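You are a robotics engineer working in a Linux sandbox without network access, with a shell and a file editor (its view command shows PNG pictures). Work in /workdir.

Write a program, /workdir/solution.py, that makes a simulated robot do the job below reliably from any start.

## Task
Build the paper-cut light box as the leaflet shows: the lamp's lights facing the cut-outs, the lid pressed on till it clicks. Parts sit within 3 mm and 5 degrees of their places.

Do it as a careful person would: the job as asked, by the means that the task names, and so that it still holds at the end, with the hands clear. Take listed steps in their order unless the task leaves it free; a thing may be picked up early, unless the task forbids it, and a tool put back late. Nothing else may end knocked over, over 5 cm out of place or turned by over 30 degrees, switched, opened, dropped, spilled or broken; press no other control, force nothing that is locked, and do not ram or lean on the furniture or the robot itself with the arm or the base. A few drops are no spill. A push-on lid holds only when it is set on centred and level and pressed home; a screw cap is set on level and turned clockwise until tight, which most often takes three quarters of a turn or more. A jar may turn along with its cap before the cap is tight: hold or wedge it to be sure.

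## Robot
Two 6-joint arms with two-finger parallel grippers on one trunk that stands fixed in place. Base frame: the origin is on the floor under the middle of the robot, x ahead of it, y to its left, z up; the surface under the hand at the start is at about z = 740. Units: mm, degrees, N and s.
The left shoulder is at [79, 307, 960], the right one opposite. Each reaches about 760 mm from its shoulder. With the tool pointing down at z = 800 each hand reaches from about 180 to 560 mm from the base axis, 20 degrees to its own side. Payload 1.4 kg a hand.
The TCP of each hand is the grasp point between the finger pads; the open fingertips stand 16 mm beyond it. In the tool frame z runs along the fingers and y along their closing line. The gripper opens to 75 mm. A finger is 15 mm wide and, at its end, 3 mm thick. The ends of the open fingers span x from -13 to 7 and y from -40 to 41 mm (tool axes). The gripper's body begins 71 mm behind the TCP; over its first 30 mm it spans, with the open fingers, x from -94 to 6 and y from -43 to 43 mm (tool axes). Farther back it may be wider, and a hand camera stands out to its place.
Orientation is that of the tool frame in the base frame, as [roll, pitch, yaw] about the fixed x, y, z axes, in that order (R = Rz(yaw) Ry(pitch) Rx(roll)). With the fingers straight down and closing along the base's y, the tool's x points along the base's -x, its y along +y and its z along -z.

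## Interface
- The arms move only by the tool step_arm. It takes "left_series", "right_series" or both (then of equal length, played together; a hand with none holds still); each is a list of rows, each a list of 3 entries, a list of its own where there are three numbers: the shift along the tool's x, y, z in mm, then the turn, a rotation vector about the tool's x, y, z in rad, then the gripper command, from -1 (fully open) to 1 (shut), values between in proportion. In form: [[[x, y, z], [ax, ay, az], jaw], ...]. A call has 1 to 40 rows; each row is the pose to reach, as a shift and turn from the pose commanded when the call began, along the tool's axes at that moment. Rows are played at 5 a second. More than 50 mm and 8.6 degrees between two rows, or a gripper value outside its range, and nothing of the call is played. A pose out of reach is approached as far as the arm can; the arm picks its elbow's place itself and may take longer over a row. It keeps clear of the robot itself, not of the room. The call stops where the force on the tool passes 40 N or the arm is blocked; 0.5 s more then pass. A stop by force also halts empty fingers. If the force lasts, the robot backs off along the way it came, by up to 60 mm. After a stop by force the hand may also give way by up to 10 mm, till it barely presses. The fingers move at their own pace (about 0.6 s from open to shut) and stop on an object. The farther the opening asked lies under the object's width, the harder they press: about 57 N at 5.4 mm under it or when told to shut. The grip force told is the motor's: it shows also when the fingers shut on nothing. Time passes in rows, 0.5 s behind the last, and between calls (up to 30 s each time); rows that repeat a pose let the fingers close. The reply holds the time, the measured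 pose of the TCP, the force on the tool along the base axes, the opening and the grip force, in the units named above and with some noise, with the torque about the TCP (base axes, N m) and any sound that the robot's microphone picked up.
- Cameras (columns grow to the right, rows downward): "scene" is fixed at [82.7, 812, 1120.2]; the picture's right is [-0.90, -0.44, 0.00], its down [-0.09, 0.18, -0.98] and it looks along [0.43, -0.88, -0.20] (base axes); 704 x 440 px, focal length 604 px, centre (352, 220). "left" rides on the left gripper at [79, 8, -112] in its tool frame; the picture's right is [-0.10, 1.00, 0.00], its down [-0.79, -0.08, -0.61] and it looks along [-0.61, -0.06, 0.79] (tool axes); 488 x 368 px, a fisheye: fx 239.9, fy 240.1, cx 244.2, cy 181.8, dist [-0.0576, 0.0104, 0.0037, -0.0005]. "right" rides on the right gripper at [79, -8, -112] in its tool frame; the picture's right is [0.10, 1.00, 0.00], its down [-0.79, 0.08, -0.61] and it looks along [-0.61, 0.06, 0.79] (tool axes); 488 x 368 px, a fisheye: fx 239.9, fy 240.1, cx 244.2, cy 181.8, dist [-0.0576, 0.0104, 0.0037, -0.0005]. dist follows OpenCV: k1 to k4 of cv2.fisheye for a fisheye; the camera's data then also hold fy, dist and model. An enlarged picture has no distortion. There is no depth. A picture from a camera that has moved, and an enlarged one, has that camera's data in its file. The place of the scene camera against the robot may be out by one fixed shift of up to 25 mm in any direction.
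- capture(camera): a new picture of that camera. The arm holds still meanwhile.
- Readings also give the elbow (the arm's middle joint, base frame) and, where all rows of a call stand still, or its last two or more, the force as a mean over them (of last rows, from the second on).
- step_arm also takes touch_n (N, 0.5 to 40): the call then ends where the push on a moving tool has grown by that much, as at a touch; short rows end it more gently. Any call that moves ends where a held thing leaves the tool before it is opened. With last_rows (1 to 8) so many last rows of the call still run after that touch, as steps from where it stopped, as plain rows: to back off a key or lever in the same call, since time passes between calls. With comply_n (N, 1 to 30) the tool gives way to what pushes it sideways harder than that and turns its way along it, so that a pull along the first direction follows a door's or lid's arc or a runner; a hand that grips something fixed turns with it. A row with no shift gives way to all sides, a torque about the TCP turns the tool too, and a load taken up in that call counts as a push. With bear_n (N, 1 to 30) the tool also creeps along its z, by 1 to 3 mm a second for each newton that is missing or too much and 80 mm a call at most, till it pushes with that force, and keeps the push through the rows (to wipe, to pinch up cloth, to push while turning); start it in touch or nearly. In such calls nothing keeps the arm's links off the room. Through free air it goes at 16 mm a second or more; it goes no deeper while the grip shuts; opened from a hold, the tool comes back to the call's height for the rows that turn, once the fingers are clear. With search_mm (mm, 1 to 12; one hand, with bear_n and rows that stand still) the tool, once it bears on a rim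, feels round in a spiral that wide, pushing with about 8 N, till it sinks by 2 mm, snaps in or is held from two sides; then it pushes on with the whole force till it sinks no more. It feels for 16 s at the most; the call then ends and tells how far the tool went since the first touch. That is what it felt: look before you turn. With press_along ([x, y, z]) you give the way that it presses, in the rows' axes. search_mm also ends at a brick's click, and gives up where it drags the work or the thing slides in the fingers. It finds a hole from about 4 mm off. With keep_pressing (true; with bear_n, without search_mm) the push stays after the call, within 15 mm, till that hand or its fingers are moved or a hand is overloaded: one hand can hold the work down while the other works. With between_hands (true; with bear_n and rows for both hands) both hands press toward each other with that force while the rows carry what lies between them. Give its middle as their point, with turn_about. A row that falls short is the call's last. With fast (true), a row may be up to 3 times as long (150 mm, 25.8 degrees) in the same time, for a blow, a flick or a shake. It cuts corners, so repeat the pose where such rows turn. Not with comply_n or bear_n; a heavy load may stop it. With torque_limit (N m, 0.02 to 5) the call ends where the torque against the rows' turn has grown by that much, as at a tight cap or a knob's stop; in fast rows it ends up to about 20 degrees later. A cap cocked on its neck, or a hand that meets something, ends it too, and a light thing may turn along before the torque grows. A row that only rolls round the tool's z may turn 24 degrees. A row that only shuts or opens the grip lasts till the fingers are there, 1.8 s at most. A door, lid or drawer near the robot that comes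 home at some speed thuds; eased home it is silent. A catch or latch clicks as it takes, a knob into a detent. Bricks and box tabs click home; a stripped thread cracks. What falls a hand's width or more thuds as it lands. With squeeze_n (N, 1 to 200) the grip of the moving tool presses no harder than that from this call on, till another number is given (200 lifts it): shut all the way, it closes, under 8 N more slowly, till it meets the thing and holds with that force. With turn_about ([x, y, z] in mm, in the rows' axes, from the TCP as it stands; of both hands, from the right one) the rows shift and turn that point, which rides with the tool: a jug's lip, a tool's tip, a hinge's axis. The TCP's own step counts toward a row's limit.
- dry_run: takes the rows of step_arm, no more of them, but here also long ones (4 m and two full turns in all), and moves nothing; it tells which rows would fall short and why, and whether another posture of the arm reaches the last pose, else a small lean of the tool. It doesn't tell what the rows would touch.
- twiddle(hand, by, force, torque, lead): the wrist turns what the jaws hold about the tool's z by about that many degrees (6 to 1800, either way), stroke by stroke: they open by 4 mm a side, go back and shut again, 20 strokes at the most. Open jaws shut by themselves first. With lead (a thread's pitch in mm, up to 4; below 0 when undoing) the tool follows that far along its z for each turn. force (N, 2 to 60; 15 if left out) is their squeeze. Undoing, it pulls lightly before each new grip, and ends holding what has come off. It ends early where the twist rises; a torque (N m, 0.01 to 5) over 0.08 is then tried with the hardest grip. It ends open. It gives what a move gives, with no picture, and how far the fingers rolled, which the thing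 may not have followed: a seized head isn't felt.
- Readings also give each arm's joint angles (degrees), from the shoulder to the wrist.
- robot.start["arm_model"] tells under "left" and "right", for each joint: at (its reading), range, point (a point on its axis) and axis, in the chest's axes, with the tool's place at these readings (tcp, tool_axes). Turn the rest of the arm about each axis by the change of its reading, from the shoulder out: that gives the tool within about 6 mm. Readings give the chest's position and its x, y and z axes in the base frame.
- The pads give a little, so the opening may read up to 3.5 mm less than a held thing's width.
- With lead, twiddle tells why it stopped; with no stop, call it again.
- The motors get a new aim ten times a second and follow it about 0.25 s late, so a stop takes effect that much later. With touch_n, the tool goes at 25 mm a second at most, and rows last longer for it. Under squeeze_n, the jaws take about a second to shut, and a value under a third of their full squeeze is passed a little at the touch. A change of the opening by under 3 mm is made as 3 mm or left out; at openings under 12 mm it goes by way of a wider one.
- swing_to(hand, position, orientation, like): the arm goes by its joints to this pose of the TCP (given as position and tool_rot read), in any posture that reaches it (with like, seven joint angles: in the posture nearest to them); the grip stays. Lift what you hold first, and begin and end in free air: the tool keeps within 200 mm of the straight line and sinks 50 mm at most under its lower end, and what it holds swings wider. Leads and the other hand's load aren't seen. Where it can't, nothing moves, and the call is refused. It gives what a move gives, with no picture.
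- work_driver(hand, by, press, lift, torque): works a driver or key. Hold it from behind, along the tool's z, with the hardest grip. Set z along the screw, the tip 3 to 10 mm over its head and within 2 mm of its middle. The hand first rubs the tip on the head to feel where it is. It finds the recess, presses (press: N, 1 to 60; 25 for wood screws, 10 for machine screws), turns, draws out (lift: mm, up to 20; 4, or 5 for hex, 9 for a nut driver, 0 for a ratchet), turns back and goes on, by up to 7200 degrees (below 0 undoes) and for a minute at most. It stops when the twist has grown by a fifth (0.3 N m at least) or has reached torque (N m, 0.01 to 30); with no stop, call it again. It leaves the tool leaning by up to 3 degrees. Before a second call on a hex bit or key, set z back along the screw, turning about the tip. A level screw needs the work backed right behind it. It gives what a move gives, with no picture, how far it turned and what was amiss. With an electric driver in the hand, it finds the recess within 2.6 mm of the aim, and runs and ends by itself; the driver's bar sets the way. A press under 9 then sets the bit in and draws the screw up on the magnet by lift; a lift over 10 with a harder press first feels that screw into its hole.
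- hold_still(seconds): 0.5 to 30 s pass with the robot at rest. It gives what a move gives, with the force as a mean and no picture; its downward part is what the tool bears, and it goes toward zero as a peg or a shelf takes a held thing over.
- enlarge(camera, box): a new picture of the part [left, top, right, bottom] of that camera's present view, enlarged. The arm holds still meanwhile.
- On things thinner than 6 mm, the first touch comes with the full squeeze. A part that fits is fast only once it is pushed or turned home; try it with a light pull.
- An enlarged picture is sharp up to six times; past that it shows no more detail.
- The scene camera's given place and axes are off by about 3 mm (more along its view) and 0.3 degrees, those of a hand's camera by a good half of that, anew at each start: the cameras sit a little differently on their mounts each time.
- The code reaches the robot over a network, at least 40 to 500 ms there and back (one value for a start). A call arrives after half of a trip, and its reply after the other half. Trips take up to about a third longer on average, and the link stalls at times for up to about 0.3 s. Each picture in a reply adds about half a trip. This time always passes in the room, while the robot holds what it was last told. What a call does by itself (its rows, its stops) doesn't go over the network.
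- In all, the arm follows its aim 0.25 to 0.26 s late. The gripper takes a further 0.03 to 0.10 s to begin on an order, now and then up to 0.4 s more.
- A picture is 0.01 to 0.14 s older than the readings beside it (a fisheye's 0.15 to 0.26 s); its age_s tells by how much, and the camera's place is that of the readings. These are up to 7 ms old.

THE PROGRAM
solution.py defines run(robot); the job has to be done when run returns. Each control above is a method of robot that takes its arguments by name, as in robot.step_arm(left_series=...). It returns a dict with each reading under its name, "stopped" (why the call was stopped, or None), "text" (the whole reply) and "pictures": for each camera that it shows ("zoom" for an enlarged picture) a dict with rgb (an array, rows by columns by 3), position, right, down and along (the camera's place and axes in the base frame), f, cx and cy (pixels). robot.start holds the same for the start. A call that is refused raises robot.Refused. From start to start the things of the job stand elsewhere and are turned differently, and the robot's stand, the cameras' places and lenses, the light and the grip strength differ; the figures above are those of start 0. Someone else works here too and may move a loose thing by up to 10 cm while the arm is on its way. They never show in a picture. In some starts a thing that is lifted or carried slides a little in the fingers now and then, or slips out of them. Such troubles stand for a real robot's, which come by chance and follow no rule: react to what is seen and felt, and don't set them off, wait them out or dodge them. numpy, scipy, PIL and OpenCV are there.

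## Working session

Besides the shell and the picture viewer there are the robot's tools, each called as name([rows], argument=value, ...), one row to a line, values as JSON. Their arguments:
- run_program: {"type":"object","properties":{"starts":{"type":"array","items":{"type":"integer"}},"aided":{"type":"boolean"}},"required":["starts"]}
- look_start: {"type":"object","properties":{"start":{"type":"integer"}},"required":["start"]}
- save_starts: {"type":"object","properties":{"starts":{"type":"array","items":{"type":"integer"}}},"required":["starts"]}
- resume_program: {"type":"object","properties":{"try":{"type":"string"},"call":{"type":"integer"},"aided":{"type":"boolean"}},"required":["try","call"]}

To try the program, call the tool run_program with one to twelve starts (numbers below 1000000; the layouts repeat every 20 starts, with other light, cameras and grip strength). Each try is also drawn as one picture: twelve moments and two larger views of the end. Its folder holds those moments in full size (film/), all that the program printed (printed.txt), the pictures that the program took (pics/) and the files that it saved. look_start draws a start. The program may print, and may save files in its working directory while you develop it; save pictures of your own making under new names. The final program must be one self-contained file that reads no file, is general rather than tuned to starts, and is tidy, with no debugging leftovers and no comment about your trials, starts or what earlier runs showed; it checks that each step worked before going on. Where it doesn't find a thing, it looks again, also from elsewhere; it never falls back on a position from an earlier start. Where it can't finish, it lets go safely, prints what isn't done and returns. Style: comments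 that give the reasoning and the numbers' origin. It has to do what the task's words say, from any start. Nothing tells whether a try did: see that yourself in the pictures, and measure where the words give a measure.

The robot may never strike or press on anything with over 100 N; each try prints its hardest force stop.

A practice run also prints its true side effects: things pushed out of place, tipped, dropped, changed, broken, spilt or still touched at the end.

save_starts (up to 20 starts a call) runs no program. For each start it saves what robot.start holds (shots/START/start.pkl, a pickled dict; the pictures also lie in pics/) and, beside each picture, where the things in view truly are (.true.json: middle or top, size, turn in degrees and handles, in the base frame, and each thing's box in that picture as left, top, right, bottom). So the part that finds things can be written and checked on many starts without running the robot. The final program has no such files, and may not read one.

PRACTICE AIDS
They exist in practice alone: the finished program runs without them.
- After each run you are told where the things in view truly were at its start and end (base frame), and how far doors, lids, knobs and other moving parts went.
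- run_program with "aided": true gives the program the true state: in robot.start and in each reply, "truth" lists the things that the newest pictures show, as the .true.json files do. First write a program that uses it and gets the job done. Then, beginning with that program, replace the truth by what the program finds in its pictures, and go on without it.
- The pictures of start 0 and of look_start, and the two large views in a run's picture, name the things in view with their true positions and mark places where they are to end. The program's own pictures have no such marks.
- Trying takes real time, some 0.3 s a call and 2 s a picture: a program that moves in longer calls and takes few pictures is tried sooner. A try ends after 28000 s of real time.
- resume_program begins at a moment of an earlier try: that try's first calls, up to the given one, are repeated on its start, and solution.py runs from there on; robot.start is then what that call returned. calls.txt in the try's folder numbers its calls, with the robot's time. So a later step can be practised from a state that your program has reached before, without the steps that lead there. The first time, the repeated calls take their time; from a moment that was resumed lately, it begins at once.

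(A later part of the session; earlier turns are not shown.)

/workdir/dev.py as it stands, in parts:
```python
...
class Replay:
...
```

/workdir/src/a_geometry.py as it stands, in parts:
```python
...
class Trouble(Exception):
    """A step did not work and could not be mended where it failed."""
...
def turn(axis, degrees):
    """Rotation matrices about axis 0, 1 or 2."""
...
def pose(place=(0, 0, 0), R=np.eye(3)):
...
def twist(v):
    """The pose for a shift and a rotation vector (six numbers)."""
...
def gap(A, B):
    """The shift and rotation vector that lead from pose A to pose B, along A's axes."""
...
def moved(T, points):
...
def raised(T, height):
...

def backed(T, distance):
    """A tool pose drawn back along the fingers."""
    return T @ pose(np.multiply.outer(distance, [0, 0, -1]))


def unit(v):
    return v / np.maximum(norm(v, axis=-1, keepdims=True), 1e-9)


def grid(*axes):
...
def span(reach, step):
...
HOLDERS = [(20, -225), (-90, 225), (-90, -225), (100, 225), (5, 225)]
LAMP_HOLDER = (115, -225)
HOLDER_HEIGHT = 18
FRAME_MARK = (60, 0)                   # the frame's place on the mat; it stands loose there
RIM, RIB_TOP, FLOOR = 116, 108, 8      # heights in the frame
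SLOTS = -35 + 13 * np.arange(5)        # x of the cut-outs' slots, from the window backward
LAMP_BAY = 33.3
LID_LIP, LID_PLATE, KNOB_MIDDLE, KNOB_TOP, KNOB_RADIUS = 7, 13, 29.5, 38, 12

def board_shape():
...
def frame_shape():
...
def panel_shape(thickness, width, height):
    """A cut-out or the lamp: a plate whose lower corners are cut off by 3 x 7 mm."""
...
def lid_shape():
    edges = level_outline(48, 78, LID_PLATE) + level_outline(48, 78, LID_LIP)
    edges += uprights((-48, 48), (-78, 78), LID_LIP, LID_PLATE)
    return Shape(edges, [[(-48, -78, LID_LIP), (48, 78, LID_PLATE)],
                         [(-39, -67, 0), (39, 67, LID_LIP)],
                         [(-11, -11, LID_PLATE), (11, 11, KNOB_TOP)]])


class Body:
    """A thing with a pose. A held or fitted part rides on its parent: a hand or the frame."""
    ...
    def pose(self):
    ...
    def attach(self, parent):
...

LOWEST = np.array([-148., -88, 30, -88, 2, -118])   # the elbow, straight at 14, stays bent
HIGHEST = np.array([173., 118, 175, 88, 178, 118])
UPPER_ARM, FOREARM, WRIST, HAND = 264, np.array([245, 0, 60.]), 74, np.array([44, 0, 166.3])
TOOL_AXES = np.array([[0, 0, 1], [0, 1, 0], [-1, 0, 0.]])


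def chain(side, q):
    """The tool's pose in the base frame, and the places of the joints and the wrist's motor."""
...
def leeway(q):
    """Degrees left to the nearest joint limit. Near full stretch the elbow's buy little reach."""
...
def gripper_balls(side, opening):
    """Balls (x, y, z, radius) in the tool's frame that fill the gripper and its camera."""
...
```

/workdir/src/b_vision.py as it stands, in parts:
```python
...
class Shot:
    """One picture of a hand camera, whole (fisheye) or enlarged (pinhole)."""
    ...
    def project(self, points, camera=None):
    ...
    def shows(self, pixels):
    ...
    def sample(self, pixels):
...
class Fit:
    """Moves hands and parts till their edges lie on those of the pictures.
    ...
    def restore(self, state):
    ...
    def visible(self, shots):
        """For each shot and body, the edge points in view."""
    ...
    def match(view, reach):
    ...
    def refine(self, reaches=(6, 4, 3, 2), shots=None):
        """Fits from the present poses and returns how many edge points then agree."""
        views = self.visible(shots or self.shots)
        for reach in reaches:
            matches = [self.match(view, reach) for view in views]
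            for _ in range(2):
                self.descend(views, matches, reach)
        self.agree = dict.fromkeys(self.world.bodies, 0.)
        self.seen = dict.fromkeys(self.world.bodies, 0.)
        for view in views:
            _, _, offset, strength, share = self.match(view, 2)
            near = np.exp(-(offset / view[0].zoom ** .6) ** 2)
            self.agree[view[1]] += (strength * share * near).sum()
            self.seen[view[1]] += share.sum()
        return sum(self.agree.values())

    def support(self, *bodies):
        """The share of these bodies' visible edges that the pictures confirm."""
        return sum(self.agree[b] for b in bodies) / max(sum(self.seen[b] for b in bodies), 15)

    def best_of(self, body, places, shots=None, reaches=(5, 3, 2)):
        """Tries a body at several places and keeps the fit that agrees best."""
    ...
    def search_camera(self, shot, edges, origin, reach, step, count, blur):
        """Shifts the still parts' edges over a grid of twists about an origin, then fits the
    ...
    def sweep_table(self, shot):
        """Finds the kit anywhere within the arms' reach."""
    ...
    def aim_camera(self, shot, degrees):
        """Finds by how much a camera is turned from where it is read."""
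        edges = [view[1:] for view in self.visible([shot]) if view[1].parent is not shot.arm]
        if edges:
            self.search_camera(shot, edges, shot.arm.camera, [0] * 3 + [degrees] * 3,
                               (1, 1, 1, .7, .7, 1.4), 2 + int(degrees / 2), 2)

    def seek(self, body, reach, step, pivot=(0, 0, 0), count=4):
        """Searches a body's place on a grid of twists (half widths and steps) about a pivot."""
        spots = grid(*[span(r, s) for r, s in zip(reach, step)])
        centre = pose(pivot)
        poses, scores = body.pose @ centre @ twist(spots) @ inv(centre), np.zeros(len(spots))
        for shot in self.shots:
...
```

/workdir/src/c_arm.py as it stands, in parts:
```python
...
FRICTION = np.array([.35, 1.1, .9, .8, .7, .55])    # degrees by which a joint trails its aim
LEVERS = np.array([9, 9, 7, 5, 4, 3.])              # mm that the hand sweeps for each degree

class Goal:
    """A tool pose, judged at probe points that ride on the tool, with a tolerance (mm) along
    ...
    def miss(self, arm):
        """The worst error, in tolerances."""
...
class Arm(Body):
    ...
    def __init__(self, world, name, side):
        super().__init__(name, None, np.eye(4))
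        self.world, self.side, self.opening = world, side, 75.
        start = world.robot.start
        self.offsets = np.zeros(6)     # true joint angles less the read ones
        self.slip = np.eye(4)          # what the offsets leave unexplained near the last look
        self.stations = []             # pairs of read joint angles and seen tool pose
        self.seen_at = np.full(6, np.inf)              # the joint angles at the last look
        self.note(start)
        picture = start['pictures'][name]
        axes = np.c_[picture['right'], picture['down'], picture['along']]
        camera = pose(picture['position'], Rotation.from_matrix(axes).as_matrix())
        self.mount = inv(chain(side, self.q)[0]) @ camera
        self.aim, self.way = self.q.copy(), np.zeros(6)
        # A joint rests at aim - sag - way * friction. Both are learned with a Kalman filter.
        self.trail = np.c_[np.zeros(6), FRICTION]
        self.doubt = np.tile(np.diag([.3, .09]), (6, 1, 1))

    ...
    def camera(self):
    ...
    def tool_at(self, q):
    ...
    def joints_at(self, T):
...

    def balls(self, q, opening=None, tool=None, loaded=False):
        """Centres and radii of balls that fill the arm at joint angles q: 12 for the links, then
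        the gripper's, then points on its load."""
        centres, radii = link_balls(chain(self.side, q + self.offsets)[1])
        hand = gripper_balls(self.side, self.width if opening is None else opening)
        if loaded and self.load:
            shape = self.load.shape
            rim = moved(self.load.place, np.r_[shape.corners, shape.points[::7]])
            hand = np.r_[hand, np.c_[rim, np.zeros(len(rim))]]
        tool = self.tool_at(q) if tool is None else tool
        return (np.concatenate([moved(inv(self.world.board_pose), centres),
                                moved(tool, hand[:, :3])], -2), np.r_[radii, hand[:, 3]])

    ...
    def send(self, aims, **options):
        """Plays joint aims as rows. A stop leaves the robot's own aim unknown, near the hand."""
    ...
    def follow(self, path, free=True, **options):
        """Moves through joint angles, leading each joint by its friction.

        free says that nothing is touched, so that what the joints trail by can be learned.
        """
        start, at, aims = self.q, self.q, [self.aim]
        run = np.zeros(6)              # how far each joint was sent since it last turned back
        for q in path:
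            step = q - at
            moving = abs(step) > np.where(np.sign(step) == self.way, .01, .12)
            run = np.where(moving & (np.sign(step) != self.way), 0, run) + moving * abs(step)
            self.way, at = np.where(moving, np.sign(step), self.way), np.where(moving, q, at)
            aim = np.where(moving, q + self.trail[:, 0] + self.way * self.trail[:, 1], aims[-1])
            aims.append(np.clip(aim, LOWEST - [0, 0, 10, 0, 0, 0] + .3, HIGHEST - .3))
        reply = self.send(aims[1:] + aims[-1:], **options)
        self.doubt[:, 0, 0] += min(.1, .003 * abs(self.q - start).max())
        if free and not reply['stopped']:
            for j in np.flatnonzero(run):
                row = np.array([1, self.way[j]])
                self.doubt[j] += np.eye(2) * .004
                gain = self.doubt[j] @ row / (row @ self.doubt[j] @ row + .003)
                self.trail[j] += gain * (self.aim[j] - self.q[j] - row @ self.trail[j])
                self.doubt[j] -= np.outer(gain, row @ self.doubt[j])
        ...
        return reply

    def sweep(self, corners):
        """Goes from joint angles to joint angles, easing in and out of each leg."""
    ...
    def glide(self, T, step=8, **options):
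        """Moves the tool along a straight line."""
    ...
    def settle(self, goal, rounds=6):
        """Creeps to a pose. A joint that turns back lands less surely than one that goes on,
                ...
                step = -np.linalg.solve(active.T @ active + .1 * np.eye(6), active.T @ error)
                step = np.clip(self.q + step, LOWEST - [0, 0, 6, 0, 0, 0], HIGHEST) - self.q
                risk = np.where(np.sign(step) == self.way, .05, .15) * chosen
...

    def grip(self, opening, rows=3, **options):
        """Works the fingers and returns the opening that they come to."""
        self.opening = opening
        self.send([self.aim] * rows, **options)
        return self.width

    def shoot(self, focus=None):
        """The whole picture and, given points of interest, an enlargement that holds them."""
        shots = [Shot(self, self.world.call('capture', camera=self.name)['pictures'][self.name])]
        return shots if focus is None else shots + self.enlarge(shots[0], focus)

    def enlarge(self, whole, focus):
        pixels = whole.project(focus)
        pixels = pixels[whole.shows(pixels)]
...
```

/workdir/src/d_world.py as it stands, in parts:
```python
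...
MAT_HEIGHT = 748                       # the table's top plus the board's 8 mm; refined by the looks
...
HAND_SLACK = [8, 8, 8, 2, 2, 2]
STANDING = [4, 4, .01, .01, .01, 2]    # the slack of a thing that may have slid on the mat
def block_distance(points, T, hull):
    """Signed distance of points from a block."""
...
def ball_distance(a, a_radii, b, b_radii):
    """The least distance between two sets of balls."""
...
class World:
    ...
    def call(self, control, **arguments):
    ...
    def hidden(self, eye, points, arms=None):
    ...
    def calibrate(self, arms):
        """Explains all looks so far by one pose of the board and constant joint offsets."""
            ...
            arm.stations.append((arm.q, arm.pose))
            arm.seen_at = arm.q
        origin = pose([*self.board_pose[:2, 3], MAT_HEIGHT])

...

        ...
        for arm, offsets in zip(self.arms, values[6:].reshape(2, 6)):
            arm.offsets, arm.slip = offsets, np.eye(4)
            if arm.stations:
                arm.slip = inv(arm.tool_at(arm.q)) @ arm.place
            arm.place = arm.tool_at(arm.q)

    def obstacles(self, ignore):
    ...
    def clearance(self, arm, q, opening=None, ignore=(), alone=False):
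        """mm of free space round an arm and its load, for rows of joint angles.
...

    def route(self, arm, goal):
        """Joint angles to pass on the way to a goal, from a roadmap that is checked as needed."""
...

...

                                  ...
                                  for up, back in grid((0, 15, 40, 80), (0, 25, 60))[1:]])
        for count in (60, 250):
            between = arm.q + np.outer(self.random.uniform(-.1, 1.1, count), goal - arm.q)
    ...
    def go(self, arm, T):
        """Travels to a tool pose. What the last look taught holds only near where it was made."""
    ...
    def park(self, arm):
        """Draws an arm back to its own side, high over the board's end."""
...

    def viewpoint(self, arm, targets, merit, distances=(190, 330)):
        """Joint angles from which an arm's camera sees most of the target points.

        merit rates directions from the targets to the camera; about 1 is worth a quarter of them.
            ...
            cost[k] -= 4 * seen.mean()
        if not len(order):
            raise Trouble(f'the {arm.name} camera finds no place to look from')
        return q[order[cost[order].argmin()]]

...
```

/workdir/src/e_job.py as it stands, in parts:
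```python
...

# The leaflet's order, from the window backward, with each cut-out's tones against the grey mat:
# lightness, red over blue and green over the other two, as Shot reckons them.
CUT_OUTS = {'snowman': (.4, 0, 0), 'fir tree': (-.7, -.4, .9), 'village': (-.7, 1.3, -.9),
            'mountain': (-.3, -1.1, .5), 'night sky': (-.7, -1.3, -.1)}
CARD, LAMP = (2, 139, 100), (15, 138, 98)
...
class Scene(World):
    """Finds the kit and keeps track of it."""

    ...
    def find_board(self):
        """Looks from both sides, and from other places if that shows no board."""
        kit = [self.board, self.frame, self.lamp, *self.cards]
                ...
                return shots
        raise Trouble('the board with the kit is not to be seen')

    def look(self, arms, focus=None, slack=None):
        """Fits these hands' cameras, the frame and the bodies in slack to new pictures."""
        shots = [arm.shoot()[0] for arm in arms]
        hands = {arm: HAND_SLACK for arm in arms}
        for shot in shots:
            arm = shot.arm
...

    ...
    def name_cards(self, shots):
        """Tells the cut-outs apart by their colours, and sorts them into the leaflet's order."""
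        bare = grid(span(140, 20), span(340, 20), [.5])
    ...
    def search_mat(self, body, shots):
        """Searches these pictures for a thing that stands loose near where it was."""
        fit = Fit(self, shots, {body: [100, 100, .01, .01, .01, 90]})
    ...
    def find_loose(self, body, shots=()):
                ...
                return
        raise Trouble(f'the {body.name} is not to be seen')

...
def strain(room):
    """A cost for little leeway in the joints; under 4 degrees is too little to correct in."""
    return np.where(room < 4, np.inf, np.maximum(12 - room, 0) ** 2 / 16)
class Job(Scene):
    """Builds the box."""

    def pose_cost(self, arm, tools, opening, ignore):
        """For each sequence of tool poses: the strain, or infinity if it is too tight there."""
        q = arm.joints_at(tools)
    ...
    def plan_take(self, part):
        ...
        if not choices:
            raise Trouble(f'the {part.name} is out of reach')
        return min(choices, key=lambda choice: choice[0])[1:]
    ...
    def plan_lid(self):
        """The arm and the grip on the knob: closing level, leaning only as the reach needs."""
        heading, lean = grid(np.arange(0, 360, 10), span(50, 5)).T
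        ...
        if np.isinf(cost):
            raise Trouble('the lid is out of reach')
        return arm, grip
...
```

View /workdir/pics/m1.png

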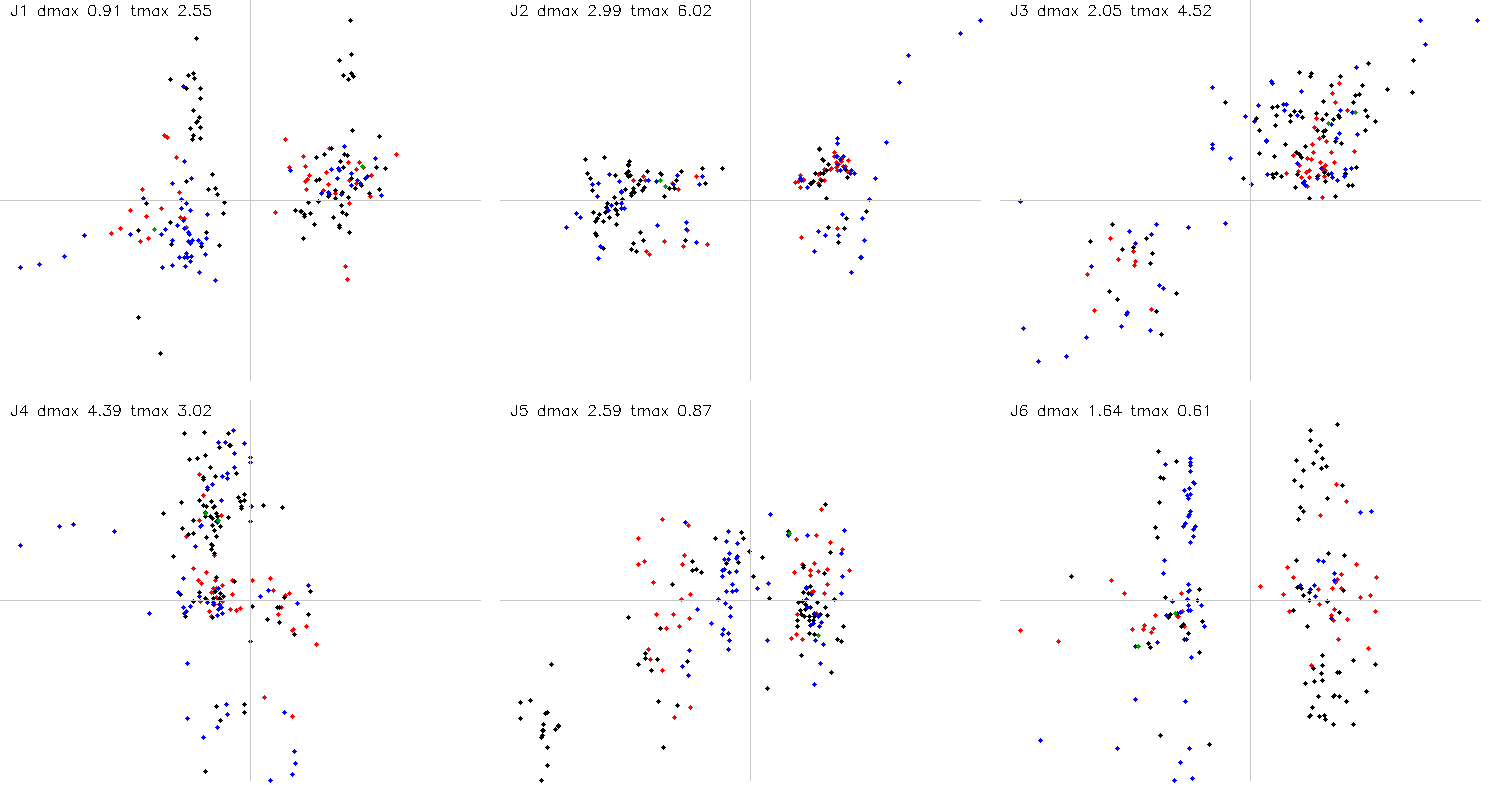

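```bash
cd /workdir && cp -r src src_old1 && python3 - <<'E'
def sub(f,a,b):
    s=open(f).read(); assert s.count(a)==1,(f,a,s.count(a)); open(f,'w').write(s.replace(a,b))
A,B,C,D='src/a_geometry.py','src/b_vision.py','src/c_arm.py','src/d_world.py'
sub(A,'LOWEST = np.array([-148., -88, 30, -88, 2, -118])','LOWEST = np.array([-148., -88, 24, -88, 2, -118])')
sub(A,'LID_LIP, LID_PLATE, KNOB_MIDDLE, KNOB_TOP, KNOB_RADIUS = 7, 13,','LID_LIP, LID_PLATE, KNOB_MIDDLE, KNOB_TOP, KNOB_RADIUS = 7, 13,')
sub(A,'''def unit(v):''','''def unit(v):''')
sub(A,'''def backed(T, distance):
    """A tool pose drawn back along the fingers."""
    return T @ pose(np.multiply.outer(distance, [0, 0, -1]))
''','''def backed(T, distance):
    """A tool pose drawn back along the fingers."""
    return T @ pose([0, 0, -distance])


def swivelled(T, R):
    """Poses turned where they stand."""
    return pose(T[..., :3, 3], R @ T[..., :3, :3])
''')
# vision
sub(B,'''        self.seen = dict.fromkeys(self.world.bodies, 0.)
        for view in views:
            _, _, offset, strength, share = self.match(view, 2)
            near = np.exp(-(offset / view[0].zoom ** .6) ** 2)
            self.agree[view[1]] += (strength * share * near).sum()
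            self.seen[view[1]] += share.sum()
        return sum(self.agree.values())
''','''        self.seen = dict.fromkeys(self.world.bodies, 0.)
        self.anchors = dict.fromkeys(self.world.arms, 0.)
        for view in views:
            shot, body = view[:2]
            _, _, offset, strength, share = self.match(view, 2)
            agree = (strength * share * np.exp(-(offset / shot.zoom ** .6) ** 2)).sum()
            self.agree[body] += agree
            self.seen[body] += share.sum()
            self.anchors[shot.arm] += 0 if body.parent in self.world.arms else agree
        surprise = sum(norm(gap(self.expected[body], body.place) / sigma) ** 2
                       for body, sigma in self.slack.items())
        return sum(self.agree.values()) - min(surprise / 2, 10)
''')
sub(B,'"""Fits from the present poses and returns how many edge points then agree."""','"""Fits from the present poses. Returns how many edge points then agree, less a few\n        for having strayed far."""')
sub(B,'''        if edges:
            self.search_camera(shot, edges, shot.arm.camera, [0] * 3 + [degrees] * 3,
                               (1, 1, 1, .7, .7, 1.4), 2 + int(degrees / 2), 2)

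    def seek(self, body, reach, step, pivot=(0, 0, 0), count=4):
        """Searches a body's place on a grid of twists (half widths and steps) about a pivot."""
        spots = grid(*[span(r, s) for r, s in zip(reach, step)])
        centre = pose(pivot)
''','''        if sum(len(points) for _, points, _ in edges) > 40:
            self.search_camera(shot, edges, shot.arm.camera, [0] * 3 + [degrees] * 3,
                               (1, 1, 1, .7, .7, 1.4), 2 + int(degrees / 2), 2)

    def shift_camera(self, shot, body):
        """Finds by how much a camera is shifted against a body close before it."""
        edges = [view[1:] for view in self.visible([shot]) if view[1] is body]
        if edges:
            self.search_camera(shot, edges, body.pose, (12, 12, 12, 0, 0, 0), [1.5] * 6, 4, 2)

    def seek(self, body, reach, step, centre=np.eye(4), count=4):
        """Searches a body's place on a grid of twists (half widths and steps) about a centre."""
        spots = grid(*map(span, reach, step))
''')
# arm
sub(C,'''LEVERS = ''','''STIFFNESS = np.array([80, 80, 80, 25, 10, 10.])     # N m/rad, roughly, from the force readings
LEVERS = ''')
sub(C,'''    def balls(self, q,''','''    def trust(self):
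        """Keeps what a look has shown of the tool's pose, for the moves near it."""
        self.slip = np.eye(4)
        self.slip = inv(self.tool_at(self.q)) @ self.place

    def balls(self, q,''')
sub(C,'''                self.aim, self.way = self.q.copy(), np.zeros(6)
                break
''','''                self.aim, self.way = self.q.copy(), np.zeros(6)
                self.doubt[:, 0, 0] += 1
                break
''')
sub(C,'''    def grip(self, opening, rows=3, **options):
        """Works the fingers and returns the opening that they come to."""
        self.opening = opening
        self.send([self.aim] * rows, **options)
        return self.width
''','''    def press(self, rest, newtons):
        """Pushes straight down on what the tool rests on at these joint angles.

        A lower pose as the aim would also bend the soft wrist and shove the work aside, so each
        joint's aim is led by just the torque that it has to give.
        """
        heights = self.tool_at(rest + np.r_[np.zeros((1, 6)), np.eye(6)])[:, 2, 3]
        lead = np.degrees(newtons * np.degrees(heights[0] - heights[1:]) / 1000 / STIFFNESS)
        aim = rest + lead + self.trail[:, 0] + np.clip(lead, -1, 1) * self.trail[:, 1]
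        aim = np.clip(aim, LOWEST - [0, 0, 6, 0, 0, 0] + .3, HIGHEST - .3)
        count = 2 + int(abs(aim - self.aim).sum() / 3)
        self.way = np.sign(lead)
        return self.send([*np.linspace(self.aim, aim, count)[1:], aim, aim])

    def grip(self, opening):
        """Works the fingers and returns the opening that they come to."""
        self.opening = opening
        self.send([self.aim] * 5)      # a second: they take 0.6 s and may start 0.4 s late
        return self.width
''')
sub(C,'LOWEST - [0, 0, 10, 0, 0, 0] + .3','LOWEST - [0, 0, 6, 0, 0, 0] + .3')
sub(C,'LOWEST - [0, 0, 6, 0, 0, 0], HIGHEST) - self.q','LOWEST - [0, 0, 3, 0, 0, 0], HIGHEST) - self.q')
sub(C,'''    def shoot(self, focus=None):
        """The whole picture and, given points of interest, an enlargement that holds them."""
        shots = [Shot(self, self.world.call('capture', camera=self.name)['pictures'][self.name])]
        return shots if focus is None else shots + self.enlarge(shots[0], focus)

    def enlarge(self, whole, focus):
''','''    def shoot(self):
        return Shot(self, self.world.call('capture', camera=self.name)['pictures'][self.name])

    def enlarge(self, whole, focus):
        """A list with an enlargement that holds the focus points, if they are in view."""
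''')
# world
sub(D,'''            arm.offsets, arm.slip = offsets, np.eye(4)
            if arm.stations:
                arm.slip = inv(arm.tool_at(arm.q)) @ arm.place
            arm.place = arm.tool_at(arm.q)
''','''            arm.offsets = offsets
            arm.trust()
''')
sub(D,'''    def viewpoint(self, arm, targets, merit, distances=(190, 330)):
        """Joint angles from which an arm's camera sees most of the target points.
''','''    def viewpoints(self, arm, targets, merit, distances):
        """Joint angles from which an arm's camera sees most of the target points, best first.
''')
s=open(D).read()
s=s[:s.index("        if not len(order):\n")]+'''        return q[order[cost[order].argsort()]]

    def watch(self, arm, targets, merit=lambda outward: outward[:, 2], distances=(190, 330)):
        """Takes an arm's camera to the best place to look from that it finds a way to."""
        arm.slip = np.eye(4)
        for goal in self.viewpoints(arm, targets, merit, distances)[:12]:
            corners = self.route(arm, goal, counts=(60,))
            if corners is not None and not arm.sweep(corners)['stopped']:
                return
        raise Trouble(f'the {arm.name} camera finds no place to look from')
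'''
open(D,'w').write(s)
sub(D,'def route(self, arm, goal):','def route(self, arm, goal, counts=(60, 250)):')
sub(D,'for count in (60, 250):','for count in counts:')
E
rm src/e_job.py
cat > src/e_scene.py <<'E'


# ------------------------------------------------------------------------------ finding the kit

# The leaflet's order, from the window backward, with each cut-out's tones against the grey mat:
# lightness, red over blue and green over the other two, as Shot reckons them.
CUT_OUTS = {'snowman': (.1, 0, 0), 'fir tree': (-.7, -.3, .4), 'village': (-.7, 1.1, -.55),
            'mountain': (-.35, -.7, .3), 'night sky': (-.8, -1, -.1)}
CARD, LAMP = (2, 139, 100), (15, 138, 98)
SURE, LIKELY = .5, .35                 # shares of a body's edges that pictures have to confirm


class Scene(World):
    """Finds the kit and keeps track of it."""

    def __init__(self, robot):
        super().__init__(robot)
        self.board = Body('board', board_shape(), pose())
        self.frame = Body('frame', frame_shape(), pose([*FRAME_MARK, 0]))
        self.cards = [Body('cut-out', panel_shape(*CARD), pose([x, y, 0])) for x, y in HOLDERS]
        self.lamp = Body('lamp', panel_shape(*LAMP), pose([*LAMP_HOLDER, 0]))
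        self.lid = Body('lid', lid_shape(), pose())

    def find_board(self):
        """Looks from both sides, and from other places if that shows no board."""
        kit = [self.board, self.frame, self.lamp, *self.cards]
        for x, y, pitch in ((330, 190, 15), (380, 230, 28), (290, 260, 5)):
            self.bodies = []
            for arm in self.arms:
                R = turn(2, -15 * arm.side) @ turn(1, -pitch) @ DOWN
                self.go(arm, inv(self.board_pose) @ pose([x, y * arm.side, 1000 + 2 * pitch], R))
            shots, supports = [arm.shoot() for arm in self.arms], []
            self.bodies = kit
            for shot in shots:
                fit = Fit(self, [shot], {shot.arm: [100, 100, 15, 4, 4, 8]})
                fit.sweep_table(shot)
                fit.aim_camera(shot, 3)
                supports.append(fit.support(self.board))
            # Each camera puts the board somewhere in the base frame; the two have to agree.
            boards = [chain(arm.side, arm.q)[0] @ inv(arm.pose) for arm in self.arms]
            if min(supports) > SURE and norm(gap(*boards)[:3]) < 80:
                self.board_pose = pose([*boards[0][:2, 3], MAT_HEIGHT])
                self.calibrate(self.arms)
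                return
            for arm in self.arms:
                arm.place = arm.tool_at(arm.q)
        raise Trouble('the board with the kit is not to be seen')

    def look(self, arms, part=None, slack=None, focus=None):
        """Fits these hands' cameras, the frame and the bodies in slack to new pictures.

        The frame and the given part are searched for if they aren't where they should be.
        """
        shots = [arm.shoot() for arm in arms]
        for shot in shots:
            arm = shot.arm
            fit = Fit(self, [shot], {arm: HAND_SLACK})
            fit.refine()
            if abs(arm.q - arm.seen_at).max() > 10 or fit.support(self.board) < SURE:
                fit.restore(fit.expected)
                fit.aim_camera(shot, 7 if len(arm.stations) < 3 else 4)
            arm.seen_at = arm.q
        zooms = [] if focus is None else [z for s in shots for z in s.arm.enlarge(s, focus)]
        slack = {**dict.fromkeys(arms, HAND_SLACK), self.frame: STANDING, **(slack or {})}
        fit = Fit(self, shots + zooms, slack)
        fit.refine((4, 3, 2, 2))
        for body in (self.frame, part):
            if body and fit.support(body) < SURE and self.search_near(body, shots, fit):
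                fit = Fit(self, shots + zooms, slack)
                fit.refine((4, 3, 2, 2))
        # Only a view that holds enough of the standing kit tells where a hand is on the board.
        self.calibrate([arm for arm in arms if fit.anchors[arm] > 60])
        return fit

    def search_near(self, body, shots, fit):
        """Searches a body wherever it can have got to. Says whether anything was changed."""
        if body.parent is None and body in (self.frame, self.lid):
            return fit.seen[body] > 40 and self.search_mat(body, shots)
        if body.parent is self.frame:                  # it may hang anywhere in its slot
            Fit(self, shots, {body: [1, 1, 30, 1, .3, .3]}).seek(
                body, (0, 0, 60, 0, 0, 0), [2] * 6)
        elif body.parent in [shot.arm for shot in shots]:          # it may slide in the fingers
            Fit(self, shots, {body: [4, 10, 10, 12, 4, 2]}).seek(
                body, (15, 0, 15, 0, 28, 0), (2.5, 1, 2.5, 1, 2, 1), inv(body.place))
        else:
            Fit(self, shots, fit.slack).shift_camera(shots[0], body)
        return True

    def search_mat(self, body, shots):
        """Searches these pictures for a thing that stands loose near where it was."""
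        fit = Fit(self, shots, {body: [100, 100, .01, .01, .01, 90]})
        fit.seek(body, (120, 160, 0, 0, 0, 90), (5, 5, 1, 1, 1, 5))
        if fit.support(body) > SURE and fit.seen[body] > 30:
            return True
        fit.restore(fit.expected)
        return False

    def find_loose(self, body):
        """Looks for the lid or the frame from new places."""
        around = body.pose[:3, 3] + grid(span(100, 50), span(140, 70), [30])
        for arm in [arm for arm in self.arms if arm.load is None] * 2:
            self.watch(arm, around, distances=(280, 400))
            if self.search_mat(body, self.look([arm]).shots):
                return
        raise Trouble(f'the {body.name} is not to be seen')

    def tones_of(self, shot, points):
        """The median tones at those of the points that a picture shows, or None."""
        pixels = shot.project(points)
        seen = shot.shows(pixels) & ~self.hidden(shot.arm.camera[:3, 3], points)
        return np.median(shot.sample(pixels)[seen], axis=0) if seen.sum() >= 5 else None

    def name_cards(self, shots):
        """Tells the cut-outs apart by their colours, and sorts them into the leaflet's order."""
        bare = grid(span(140, 20), span(340, 20), [.5])
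        band = grid((-1.1, 1.1), span(60, 5), (89, 95))
        tones = []
        for card in self.cards:
            views = [(self.tones_of(shot, moved(card.pose, band)), self.tones_of(shot, bare))
                     for shot in shots]
            views = [a - b for a, b in views if a is not None and b is not None]
            if not views:
                return False
            tones.append(np.mean(views, axis=0))
        wanted = np.array(list(CUT_OUTS.values()))
        order = min(itertools.permutations(range(5)),
                    key=lambda order: norm(np.array(tones)[list(order)] - wanted))
        self.cards = [self.cards[k] for k in order]
        for card, name in zip(self.cards, CUT_OUTS):
            card.name = name
        return True

    def survey(self):
        """Finds the board, then the cut-outs and the lid from the front."""
        self.find_board()
        front = grid((-130, -20), span(280, 40), (0, 90))
        for _ in range(3):
            for arm in self.arms:
                self.watch(arm, front[front[:, 1] * arm.side > -130],
                           lambda outward: outward[:, 2] - outward[:, 0], distances=(320, 420))
            fit = self.look(self.arms)
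            if fit.support(self.board) > SURE and self.name_cards(fit.shots):
                break
        else:
            raise Trouble('the cut-outs are not to be seen')
        self.lid.place = pose([-80, 0, 0])             # the search starts amid the free mat
        self.bodies.append(self.lid)
        if not self.search_mat(self.lid, fit.shots):
            self.find_loose(self.lid)
E
cat > src/f_plan.py <<'E'


# ------------------------------------------------------------------------------ choosing grips
# A grip is the tool's pose in the frame of the part. Costs are in points: one is worth 8 mm
# more of a slide into the slot.

APPROACH, LIFT, HOVER = 35, 30, RIM + 13
HAND_OVER = 10                         # the cost of passing a panel to the other hand


def thickness(part):
    """What lies between the fingers: a panel, or the lid's knob."""
    return np.ptp(part.shape.blocks[-1], axis=0)[0]


def panel_grips(shape):
    """Ways to pinch a panel by the faces of its solid top or side band, and their costs."""
    half_thick, half_wide, high = shape.hull[1]
    side, lean, along, depth = grid((-1, 1), span(88, 4), span(60, 10), (4, 9, 14)).T
    R = turn(0, lean) @ turn(2, 90 * side) @ DOWN
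    grips = pose(np.c_[0 * along, along, high - depth] - R @ [0, 0, 16], R)
    pad = grid(np.arange(-43, 7, 2), [0], np.arange(-19, 16, 2))
    pad = pad[pad[:, 0] > pad[:, 2] - 21]              # a finger's face is a triangle
    _, y, z = np.moveaxis(abs(moved(grips, pad)), -1, 0)
    area = 4 * ((y < half_wide) & (z < high) & ((z > high - 16) | (y > half_wide - 13))).sum(1)
    balls = gripper_balls(0, 2 * half_thick + 14)
    room = block_distance(moved(grips, balls[:, :3]), pose(), shape.hull) - balls[:, 3]
    good = (room[:, balls[:, 2] < -40].min(1) > 6) & (area > 200)
    return grips[good], 500 / area[good] + abs(grips[good, 1, 3]) / 60


def release_heights(part, frame, grips):
    """How high in the frame a panel has to be let go. The fingers stay over the rim: between
    two cut-outs they would have no room to open."""
    balls = gripper_balls(0, thickness(part) + 14)
    centres, heights = moved(grips, balls[:, :3]), np.arange(FLOOR, 80, 2)
    room = np.array([(block_distance(centres + [0, 0, height], pose(), frame.shape.hull)
                      - balls[:, 3]).min(1) for height in heights])
    release = heights[np.minimum((room < 4).sum(0), len(heights) - 1)]
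    # A camera that hangs below the fingers has to stay over the holders.
    return np.maximum(release, HOLDER_HEIGHT + 12 - (centres[..., 2] - balls[:, 3]).min(1))


def overhang(arm, grips):
    """How far a gripper reaches past the middle of a panel, toward the other hand."""
    balls = gripper_balls(arm.side, 40)
    return (balls[:, 3] - arm.side * moved(grips, balls[:, :3])[..., 1]).max(-1)


def strain(room):
    """A cost for little leeway in the joints; under 4 degrees is too little to correct in."""
    return np.where(room < 4, np.inf, np.maximum(14 - room, 0) ** 2 / 20)


class Planner(Scene):
    """Chooses the arm and the grip for each part."""

    def seated(self):
        return [body for body in self.bodies if body.parent is self.frame]

    def seat_pose(self, part, height):
        """A part's pose over its place. The lid fits both ways round; the nearer is taken."""
        if part is self.lid:
            facing = self.frame.pose[:3, 0] @ part.pose[:3, 0]
            return raised(self.frame.pose @ pose(R=turn(2, 0 if facing > 0 else 180)), height)
        x = LAMP_BAY if part is self.lamp else SLOTS[self.cards.index(part)]
        return raised(self.frame.pose @ pose([x, 0, 0]), height)

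    def pose_cost(self, arm, tools, opening, ignore):
        """For each sequence of tool poses: the strain, or infinity if it is too tight there."""
        q = arm.joints_at(np.array(tools))
        cost = strain(leeway(q).min(0))
        for row in q:
            able = np.isfinite(cost)
            room = self.clearance(arm, row[able], opening, ignore, alone=True)
            cost[able] += np.where(room < 8, np.inf, np.maximum(25 - room, 0) / 8)
        return cost

    def grip_costs(self, part):
        """The grips on a panel and, for each arm, what it costs to seat the panel from each:
        directly, and at best with up to two hand-overs."""
        grips, holding = panel_grips(part.shape)
        release = release_heights(part, self.frame, grips)
        tools = [self.seat_pose(part, height) @ grips for height in (HOVER + 0 * release, release)]
        ignore = (part, self.frame, *self.seated())
        direct = {arm: holding + release / 8 + self.pose_cost(arm, tools, 20, ignore)
                  for arm in self.arms}
        reach, best = {arm: overhang(arm, grips) for arm in self.arms}, direct
        for _ in range(2):
            passed = {arm: np.where(reach[arm][:, None] + reach[other] < -10, best[other], np.inf)
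                      for arm, other in (self.arms, self.arms[::-1])}
            best = {arm: np.minimum(direct[arm], holding + HAND_OVER + passed[arm].min(1))
                    for arm in self.arms}
        return grips, direct, best

    def plan_take(self, part):
        """The arm, the grip and the tilt with which to draw a panel from its holder.

        A holder at the edge of the reach is met with the fingers tilted away from the robot.
        """
        grips, direct, best = self.grip_costs(part)
        choices = []
        for arm, tilt in itertools.product(self.arms, range(0, 21, 3)):
            able = np.flatnonzero(np.isfinite(best[arm]))
            tools = part.pose @ swivelled(grips[able], turn(1, -tilt))
            cost = best[arm][able] + .6 * tilt + self.pose_cost(
                arm, [tools, raised(tools, APPROACH)], 45, (part,))
            if np.isfinite(cost).any():
                k = able[cost.argmin()]
                choices.append((cost.min(), arm, grips[k], tilt, direct[arm][k] <= best[arm][k]))
        if not choices:
            raise Trouble(f'the {part.name} is out of reach')
        return min(choices, key=lambda choice: choice[0])[1:]

    def plan_hand_over(self, part):
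        """Where in the air to hold a panel, and the other hand's grip on it."""
        giver, taker, held = part.parent, self.other(part.parent), inv(part.place)
        grips, direct, best = self.grip_costs(part)
        worth = np.where(overhang(taker, grips) + overhang(giver, held) < -4, best[taker], np.inf)
        spins = self.random.uniform(-25, 25, (600, 3))
        spots = self.random.uniform((280, -120, 100), (460, 120, 280), (600, 3))
        places = inv(self.board_pose) @ twist(np.c_[spots + [0, 0, MAT_HEIGHT], spins])
        giving = [places @ held, places @ raised(held, APPROACH)]
        cost = norm(spins, axis=1) / 30 + self.pose_cost(giver, giving, 45, ())
        choices = []
        for k in np.argsort(worth)[:25]:
            taking = [places @ grips[k], places @ raised(grips[k], APPROACH)]
            total = cost + worth[k] + self.pose_cost(taker, taking, 55, (part,))
            for a, b in ((0, 0), (0, 1), (1, 0)):
                able = np.isfinite(total)
                room = ball_distance(*giver.balls(giver.joints_at(giving[a][able]), 45),
                                     *taker.balls(taker.joints_at(taking[b][able]), 55))
                total[able] += np.where(room < 4, np.inf, np.maximum(20 - room, 0) / 8)
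            choices.append((total.min(), places[total.argmin()], grips[k],
                            direct[taker][k] <= best[taker][k]))
        total, *choice = min(choices, key=lambda choice: choice[0])
        if np.isinf(total):
            raise Trouble(f'the {part.name} cannot be handed over')
        return choice

    def plan_lid(self):
        """The arm and the grip on the knob: closing level, leaning only as the reach needs."""
        heading, lean = grid(np.arange(0, 360, 10), span(50, 5)).T
        R = turn(2, heading) @ turn(1, lean) @ DOWN
        grips = pose([0, 0, KNOB_MIDDLE] - R @ [-2.5, 0, 6], R)
        taking = [self.lid.pose @ raised(grips, height) for height in (0, APPROACH)]
        seating = [self.seat_pose(self.lid, height) @ grips for height in (HOVER, RIM - 15)]
        choices = []
        for arm in self.arms:
            cost = abs(lean) / 8 + self.pose_cost(arm, taking, 55, (self.lid,))
            cost += self.pose_cost(arm, seating, 40, (self.lid, self.frame, *self.seated()))
            choices.append((cost.min(), arm, grips[cost.argmin()]))
        cost, arm, grip = min(choices, key=lambda choice: choice[0])
        if np.isinf(cost):
            raise Trouble('the lid is out of reach')
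        return arm, grip
E
cat > src/g_job.py <<'E'


# ------------------------------------------------------------------------------------ the job

IN_HOLDER = [.3, 1, .1, .1, 1, .2]     # slacks of a panel: it has 0.8 mm of play in its holder,
IN_HAND = [1.5, 4, 4, 3, 1, 1]         # may turn and slide between the pads,
IN_SLOT = [1, 1, 3, 1, .3, .3]         # and is guided in the frame
LID_IN_HAND = [2, 2, 2, 3, 3, 3]


class Job(Planner):
    """Builds the box."""

    def close_in(self, arm, part, grip, slack):
        """Lowers the open fingers round a part, correcting by the hand's own camera.

        Says whether the part was there.
        """
        arm.opening = thickness(part) + 36
        self.go(arm, part.pose @ raised(grip, APPROACH))
        for height in (15, 0, 0):
            expected = part.pose
            fit = self.look([arm], part, slack)
            if fit.support(part) < LIKELY - .1 or norm(gap(expected, part.pose)[:3]) > 15:
                arm.glide(raised(arm.pose, APPROACH))
                return False
            tool = part.pose @ raised(grip, height)
            if norm(gap(arm.pose, tool)[:3]) > 8:
                arm.glide(tool)
            # Across the fingers it has to be right, along them less so.
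            probes = np.array([[0, 0, 10], [-45, 0, -10], [0, 0, -45]])
            arm.settle(Goal(tool, probes, tool, [2, 1.2, 2]), 3)
        return True

    def clasp(self, arm, part):
        """Shuts the fingers and checks that they stop on the part. The pads give up to 3.5 mm."""
        if not max(.2, thickness(part) - 4) < arm.grip(0) < thickness(part) + 6:
            arm.grip(thickness(part) + 36)
            arm.glide(raised(arm.pose, APPROACH))
            raise Trouble(f'the fingers missed the {part.name}')

    def hold(self, arm, part):
        """Notes a part as held. The flat pads bring it square between them."""
        part.attach(arm)
        across = part.place[:3, 0] if part is not self.lid else None
        if across is not None:
            R = Rotation.align_vectors([0, np.sign(across[1]), 0], across)[0].as_matrix()
            part.place = pose(R=R) @ part.place
            part.place[1, 3] = 0

    def take(self, part):
        """Draws a panel from its holder. Returns whether this grip can seat it."""
        arm, grip, tilt, direct = self.plan_take(part)
        if not self.close_in(arm, part, swivelled(grip, turn(1, -tilt)), {part: IN_HOLDER}):
            raise Trouble(f'the {part.name} is not seen in its holder')
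        self.clasp(arm, part)
        # As it rises, the panel gains play and tips till it lies along the tilted fingers.
        out = part.pose @ pose([0, 0, HOLDER_HEIGHT], turn(1, -tilt))
        self.hold(arm, part)
        arm.glide(out @ inv(part.place), step=3, free=False)
        arm.glide(raised(arm.pose, LIFT - HOLDER_HEIGHT), free=False)
        return direct

    def hand_over(self, part):
        """Passes a panel to the other hand. Returns whether the new grip can seat it."""
        giver, taker = part.parent, self.other(part.parent)
        self.look([giver], part, {part: IN_HAND})
        place, grip, direct = self.plan_hand_over(part)
        self.go(giver, place @ inv(part.place))
        self.look([giver], part, {part: IN_HAND})
        if not self.close_in(taker, part, grip, {giver: HAND_SLACK}):
            raise Trouble(f'the {taker.name} camera does not see the {part.name}')
        self.clasp(taker, part)
        away = part.pose @ raised(inv(part.place), APPROACH)
        self.hold(taker, part)
        giver.grip(thickness(part) + 30)
        giver.glide(away)
        return direct

    def carrying(self, part, height, tolerance=1):
        """The goal that holds a part over its place, judged at its lower corners and aloft."""
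        marks = np.r_[part.shape.corners[::2], [.6 * part.shape.hull[1] * [0, 0, 1]]]
        return Goal(self.seat_pose(part, height) @ inv(part.place), moved(part.place, marks),
                    self.frame.pose, tolerance)

    def mouth(self, part):
        """Points round the rim where a part goes in."""
        width = max(8, part.shape.hull[1, 0])
        return moved(self.seat_pose(part, RIM), grid((-width, width), span(68, 34), [1]))

    def measure(self, part, closely=False):
        """Looks with both hands at a part and the frame. Says whether both were made out."""
        slack = LID_IN_HAND if part is self.lid else IN_HAND if part.parent in self.arms else IN_SLOT
        focus = np.r_[self.mouth(part), moved(part.pose, .7 * part.shape.corners)]
        fit = self.look(self.arms, part, {part: slack}, focus if closely else None)
        return min(fit.support(part), fit.support(self.frame)) > LIKELY

    def bring_over(self, part):
        """Carries a part over its place, with the other hand looking on from a slant."""
        arm = part.parent
        for _ in range(4):
            if self.carrying(part, HOVER, 8).miss(arm) > 1:
                self.go(arm, self.carrying(part, HOVER).tool)
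            targets = np.r_[self.mouth(part), moved(part.pose, part.shape.points[::12])]
            self.watch(self.other(arm), targets,
                       lambda way: -6 * (abs(way[:, 0]) - .65) ** 2 - 7 * (way[:, 2] - .52) ** 2)
            if self.measure(part, closely=True) and self.carrying(part, HOVER, 25).miss(arm) < 1:
                return
        raise Trouble(f'the {part.name} is not seen over the frame')

    def line_up(self, part):
        """Brings a part to 4 mm over the rim, within a third of what its slot catches."""
        arm, tolerance = part.parent, [.8, 1.2, 2.5]
        arm.glide(self.carrying(part, RIM + 4).tool, step=4)
        for leniency in (1.2, 1.4, 1.7, 2, 2.2, 2.4):
            arm.settle(self.carrying(part, RIM + 4, tolerance), 4)
            seen = self.measure(part, closely=True)
            if seen and self.carrying(part, RIM + 4, tolerance).miss(arm) < leniency:
                return True
        return False

    def slide_down(self, part):
        """Lowers a panel into its slot in stages. Says whether it went in, and not astray."""
        arm = part.parent
        release = release_heights(part, self.frame, inv(part.place)[None])[0]
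        for height in sorted({RIB_TOP - 12, max(70, release), release}, reverse=True):
            arm.glide(self.carrying(part, height).tool, step=4, free=False)
            arm.settle(self.carrying(part, height, [1.2, 1.5, 3]), 1)
            if not self.measure(part) or self.carrying(part, height, [5, 6, 8]).miss(arm) > 1:
                return False
        return True

    def insert(self, part):
        arm = part.parent
        for _ in range(4):
            self.bring_over(part)
            if self.line_up(part) and self.slide_down(part):
                break
            arm.glide(raised(arm.pose, HOVER - part.pose[2, 3]), step=4, free=False)
        else:
            raise Trouble(f'the {part.name} does not go into its slot')
        part.attach(self.frame)
        arm.grip(thickness(part) + 13)
        part.place = inv(self.frame.pose) @ self.seat_pose(part, FLOOR)
        arm.glide(raised(arm.pose, 25), free=False)
        self.measure(part, closely=True)

    def fit_panel(self, part):
        direct = self.take(part)
        for _ in range(3):
            direct = direct or self.hand_over(part)
        self.insert(part)

    def take_lid(self):
        lid = self.lid
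        for _ in range(4):
            arm, grip = self.plan_lid()
            expected = lid.pose
            if self.close_in(arm, lid, grip, {lid: STANDING}):
                self.clasp(arm, lid)
                self.hold(arm, lid)
                arm.glide(raised(arm.pose, LIFT), step=4, free=False)
                return
            if norm(gap(expected, lid.pose)[:3]) < 15:
                self.find_loose(lid)
        raise Trouble('the lid could not be taken')

    def press_lid(self):
        """Sets the lid into the rim and presses ever harder. Says whether it clicked."""
        lid, arm = self.lid, self.lid.parent
        replies = [arm.glide(self.carrying(lid, RIM - 5).tool, step=3, free=False)]
        self.measure(lid)
        if self.carrying(lid, RIM - 4, [3, 3, 3]).miss(arm) > 1:
            return False
        rest = arm.q
        for newtons in range(3, 34, 3):
            replies.append(arm.press(rest, newtons))
            if any('snap' in reply['text'] for reply in replies) or replies[-1]['stopped']:
                break
        arm.press(arm.q, 0)
        return any('snap' in reply['text'] for reply in replies)

    def close_box(self):
        lid = self.lid
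        self.take_lid()
        arm = lid.parent
        for _ in range(4):
            self.bring_over(lid)
            if self.line_up(lid) and self.press_lid():
                break
            arm.glide(raised(arm.pose, HOVER - lid.pose[2, 3]), step=4, free=False)
        else:
            raise Trouble('the lid does not click home')
        lid.attach(self.frame)
        arm.grip(thickness(lid) + 30)
        arm.glide(raised(arm.pose, APPROACH), free=False)
        self.measure(lid, closely=True)

    def build(self):
        self.survey()
        for part in self.cards + [self.lamp]:
            self.fit_panel(part)
        self.close_box()
        for arm in self.arms:
            self.park(arm)


def run(robot):
    try:
        Job(robot).build()
    except (Trouble, robot.Refused) as trouble:
        print('Not finished:', trouble)
E
python3 - <<'E'
def sub(f,a,b):
    s=open(f).read(); assert s.count(a)==1,(f,a,s.count(a)); open(f,'w').write(s.replace(a,b))
sub('/workdir/src/a_geometry.py','''TOOL_AXES = np.array([[0, 0, 1], [0, 1, 0], [-1, 0, 0.]])
''','''TOOL_AXES = np.array([[0, 0, 1], [0, 1, 0], [-1, 0, 0.]])
DOWN = np.diag([-1., 1, -1])           # the tool's axes with the fingers straight down
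''')
sub('/workdir/src/a_geometry.py','[(-11, -11, LID_PLATE), (11, 11, KNOB_TOP)]','[(-12, -12, LID_PLATE), (12, 12, KNOB_TOP)]')
sub('/workdir/src/a_geometry.py','LID_LIP, LID_PLATE, KNOB_MIDDLE, KNOB_TOP, KNOB_RADIUS = 7, 13, 29.5, 38, 12','LID_LIP, LID_PLATE, KNOB_MIDDLE, KNOB_TOP = 7, 13, 29.5, 38')
sub('/workdir/src/d_world.py','''            arm.seen_at = arm.q
''','')
E
./build.sh
cat > t8.py <<'E'
from dev import *
lay=sorted({(470,-75),(420,-25),(420,75),(520,75),(470,75),(370,-25),(520,25),(370,75),(420,25),(370,25),(320,-25),(420,125),(520,-75),(470,25),(370,-75)})
lay=[l for l in lay if l[0]>=int(sys.argv[1])]
def desc(G): return f'th {np.degrees(np.arctan2(G[1,2],-G[2,2])):4.0f} cam {"top" if G[2,0]>0 else "low"} tcp {G[1:3,3].round()}'
for b in lay:
    j=Job(Replay('runs/008_start0/log.pkl')); j.bodies=[j.board,j.frame,j.lamp,*j.cards,j.lid]; j.lid.place=pose([-100,0,0])
    j.board_pose=pose([*b,748]); t=time.time(); print(b)
    for p,n in zip(j.cards+[j.lamp],list(CUT_OUTS)+['lamp']):
        try:
            arm,G,tilt,direct=j.plan_take(p)
            print(f'   {n:10s} {arm.name:5s} {desc(G)} tilt {tilt}',arm.joints_at(p.pose@swivelled(G,turn(1,-tilt))).round(),end=' ')
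            for _ in range(3):
                if direct: break
                p.parent=arm; p.place=inv(G)
                place,G2,direct=j.plan_hand_over(p); a2=j.other(arm)
                print('\n        HAND at',gap(pose(),place).round(),arm.joints_at(place@G).round(),a2.name,desc(G2),a2.joints_at(place@G2).round(),end=' ')
                arm,G=a2,G2
            print('drop',release_heights(p,j.frame,G[None])[0].round()-8,arm.joints_at(j.seat_pose(p,HOVER)@G).round())
        except Trouble as e: print('  ',n,e)
        p.parent=None; p.place=j.seat_pose(p,FLOOR); p.attach(j.frame)
    arm,G=j.plan_lid(); print('   lid',arm.name,np.degrees(np.arccos(-G[2,2])).round(),arm.joints_at(j.seat_pose(j.lid,HOVER)@G).round(),'t',time.time()-t)
E
python3 t8.py 420
```

```text
(420, -25)
   snowman    right th   56 cam low tcp [ 7. 95.] tilt 0 [  -8.   37.   96.   59.   35. -105.] drop 30.0 [ 24.  25.  86.  38.  41. -52.]
   fir tree   left  th  -68 cam low tcp [-15.  97.] tilt 0 [  -5.   21.  130.   40.   22. -103.] drop 26.0 [ 27.  29.  90.  13.  34. -36.]
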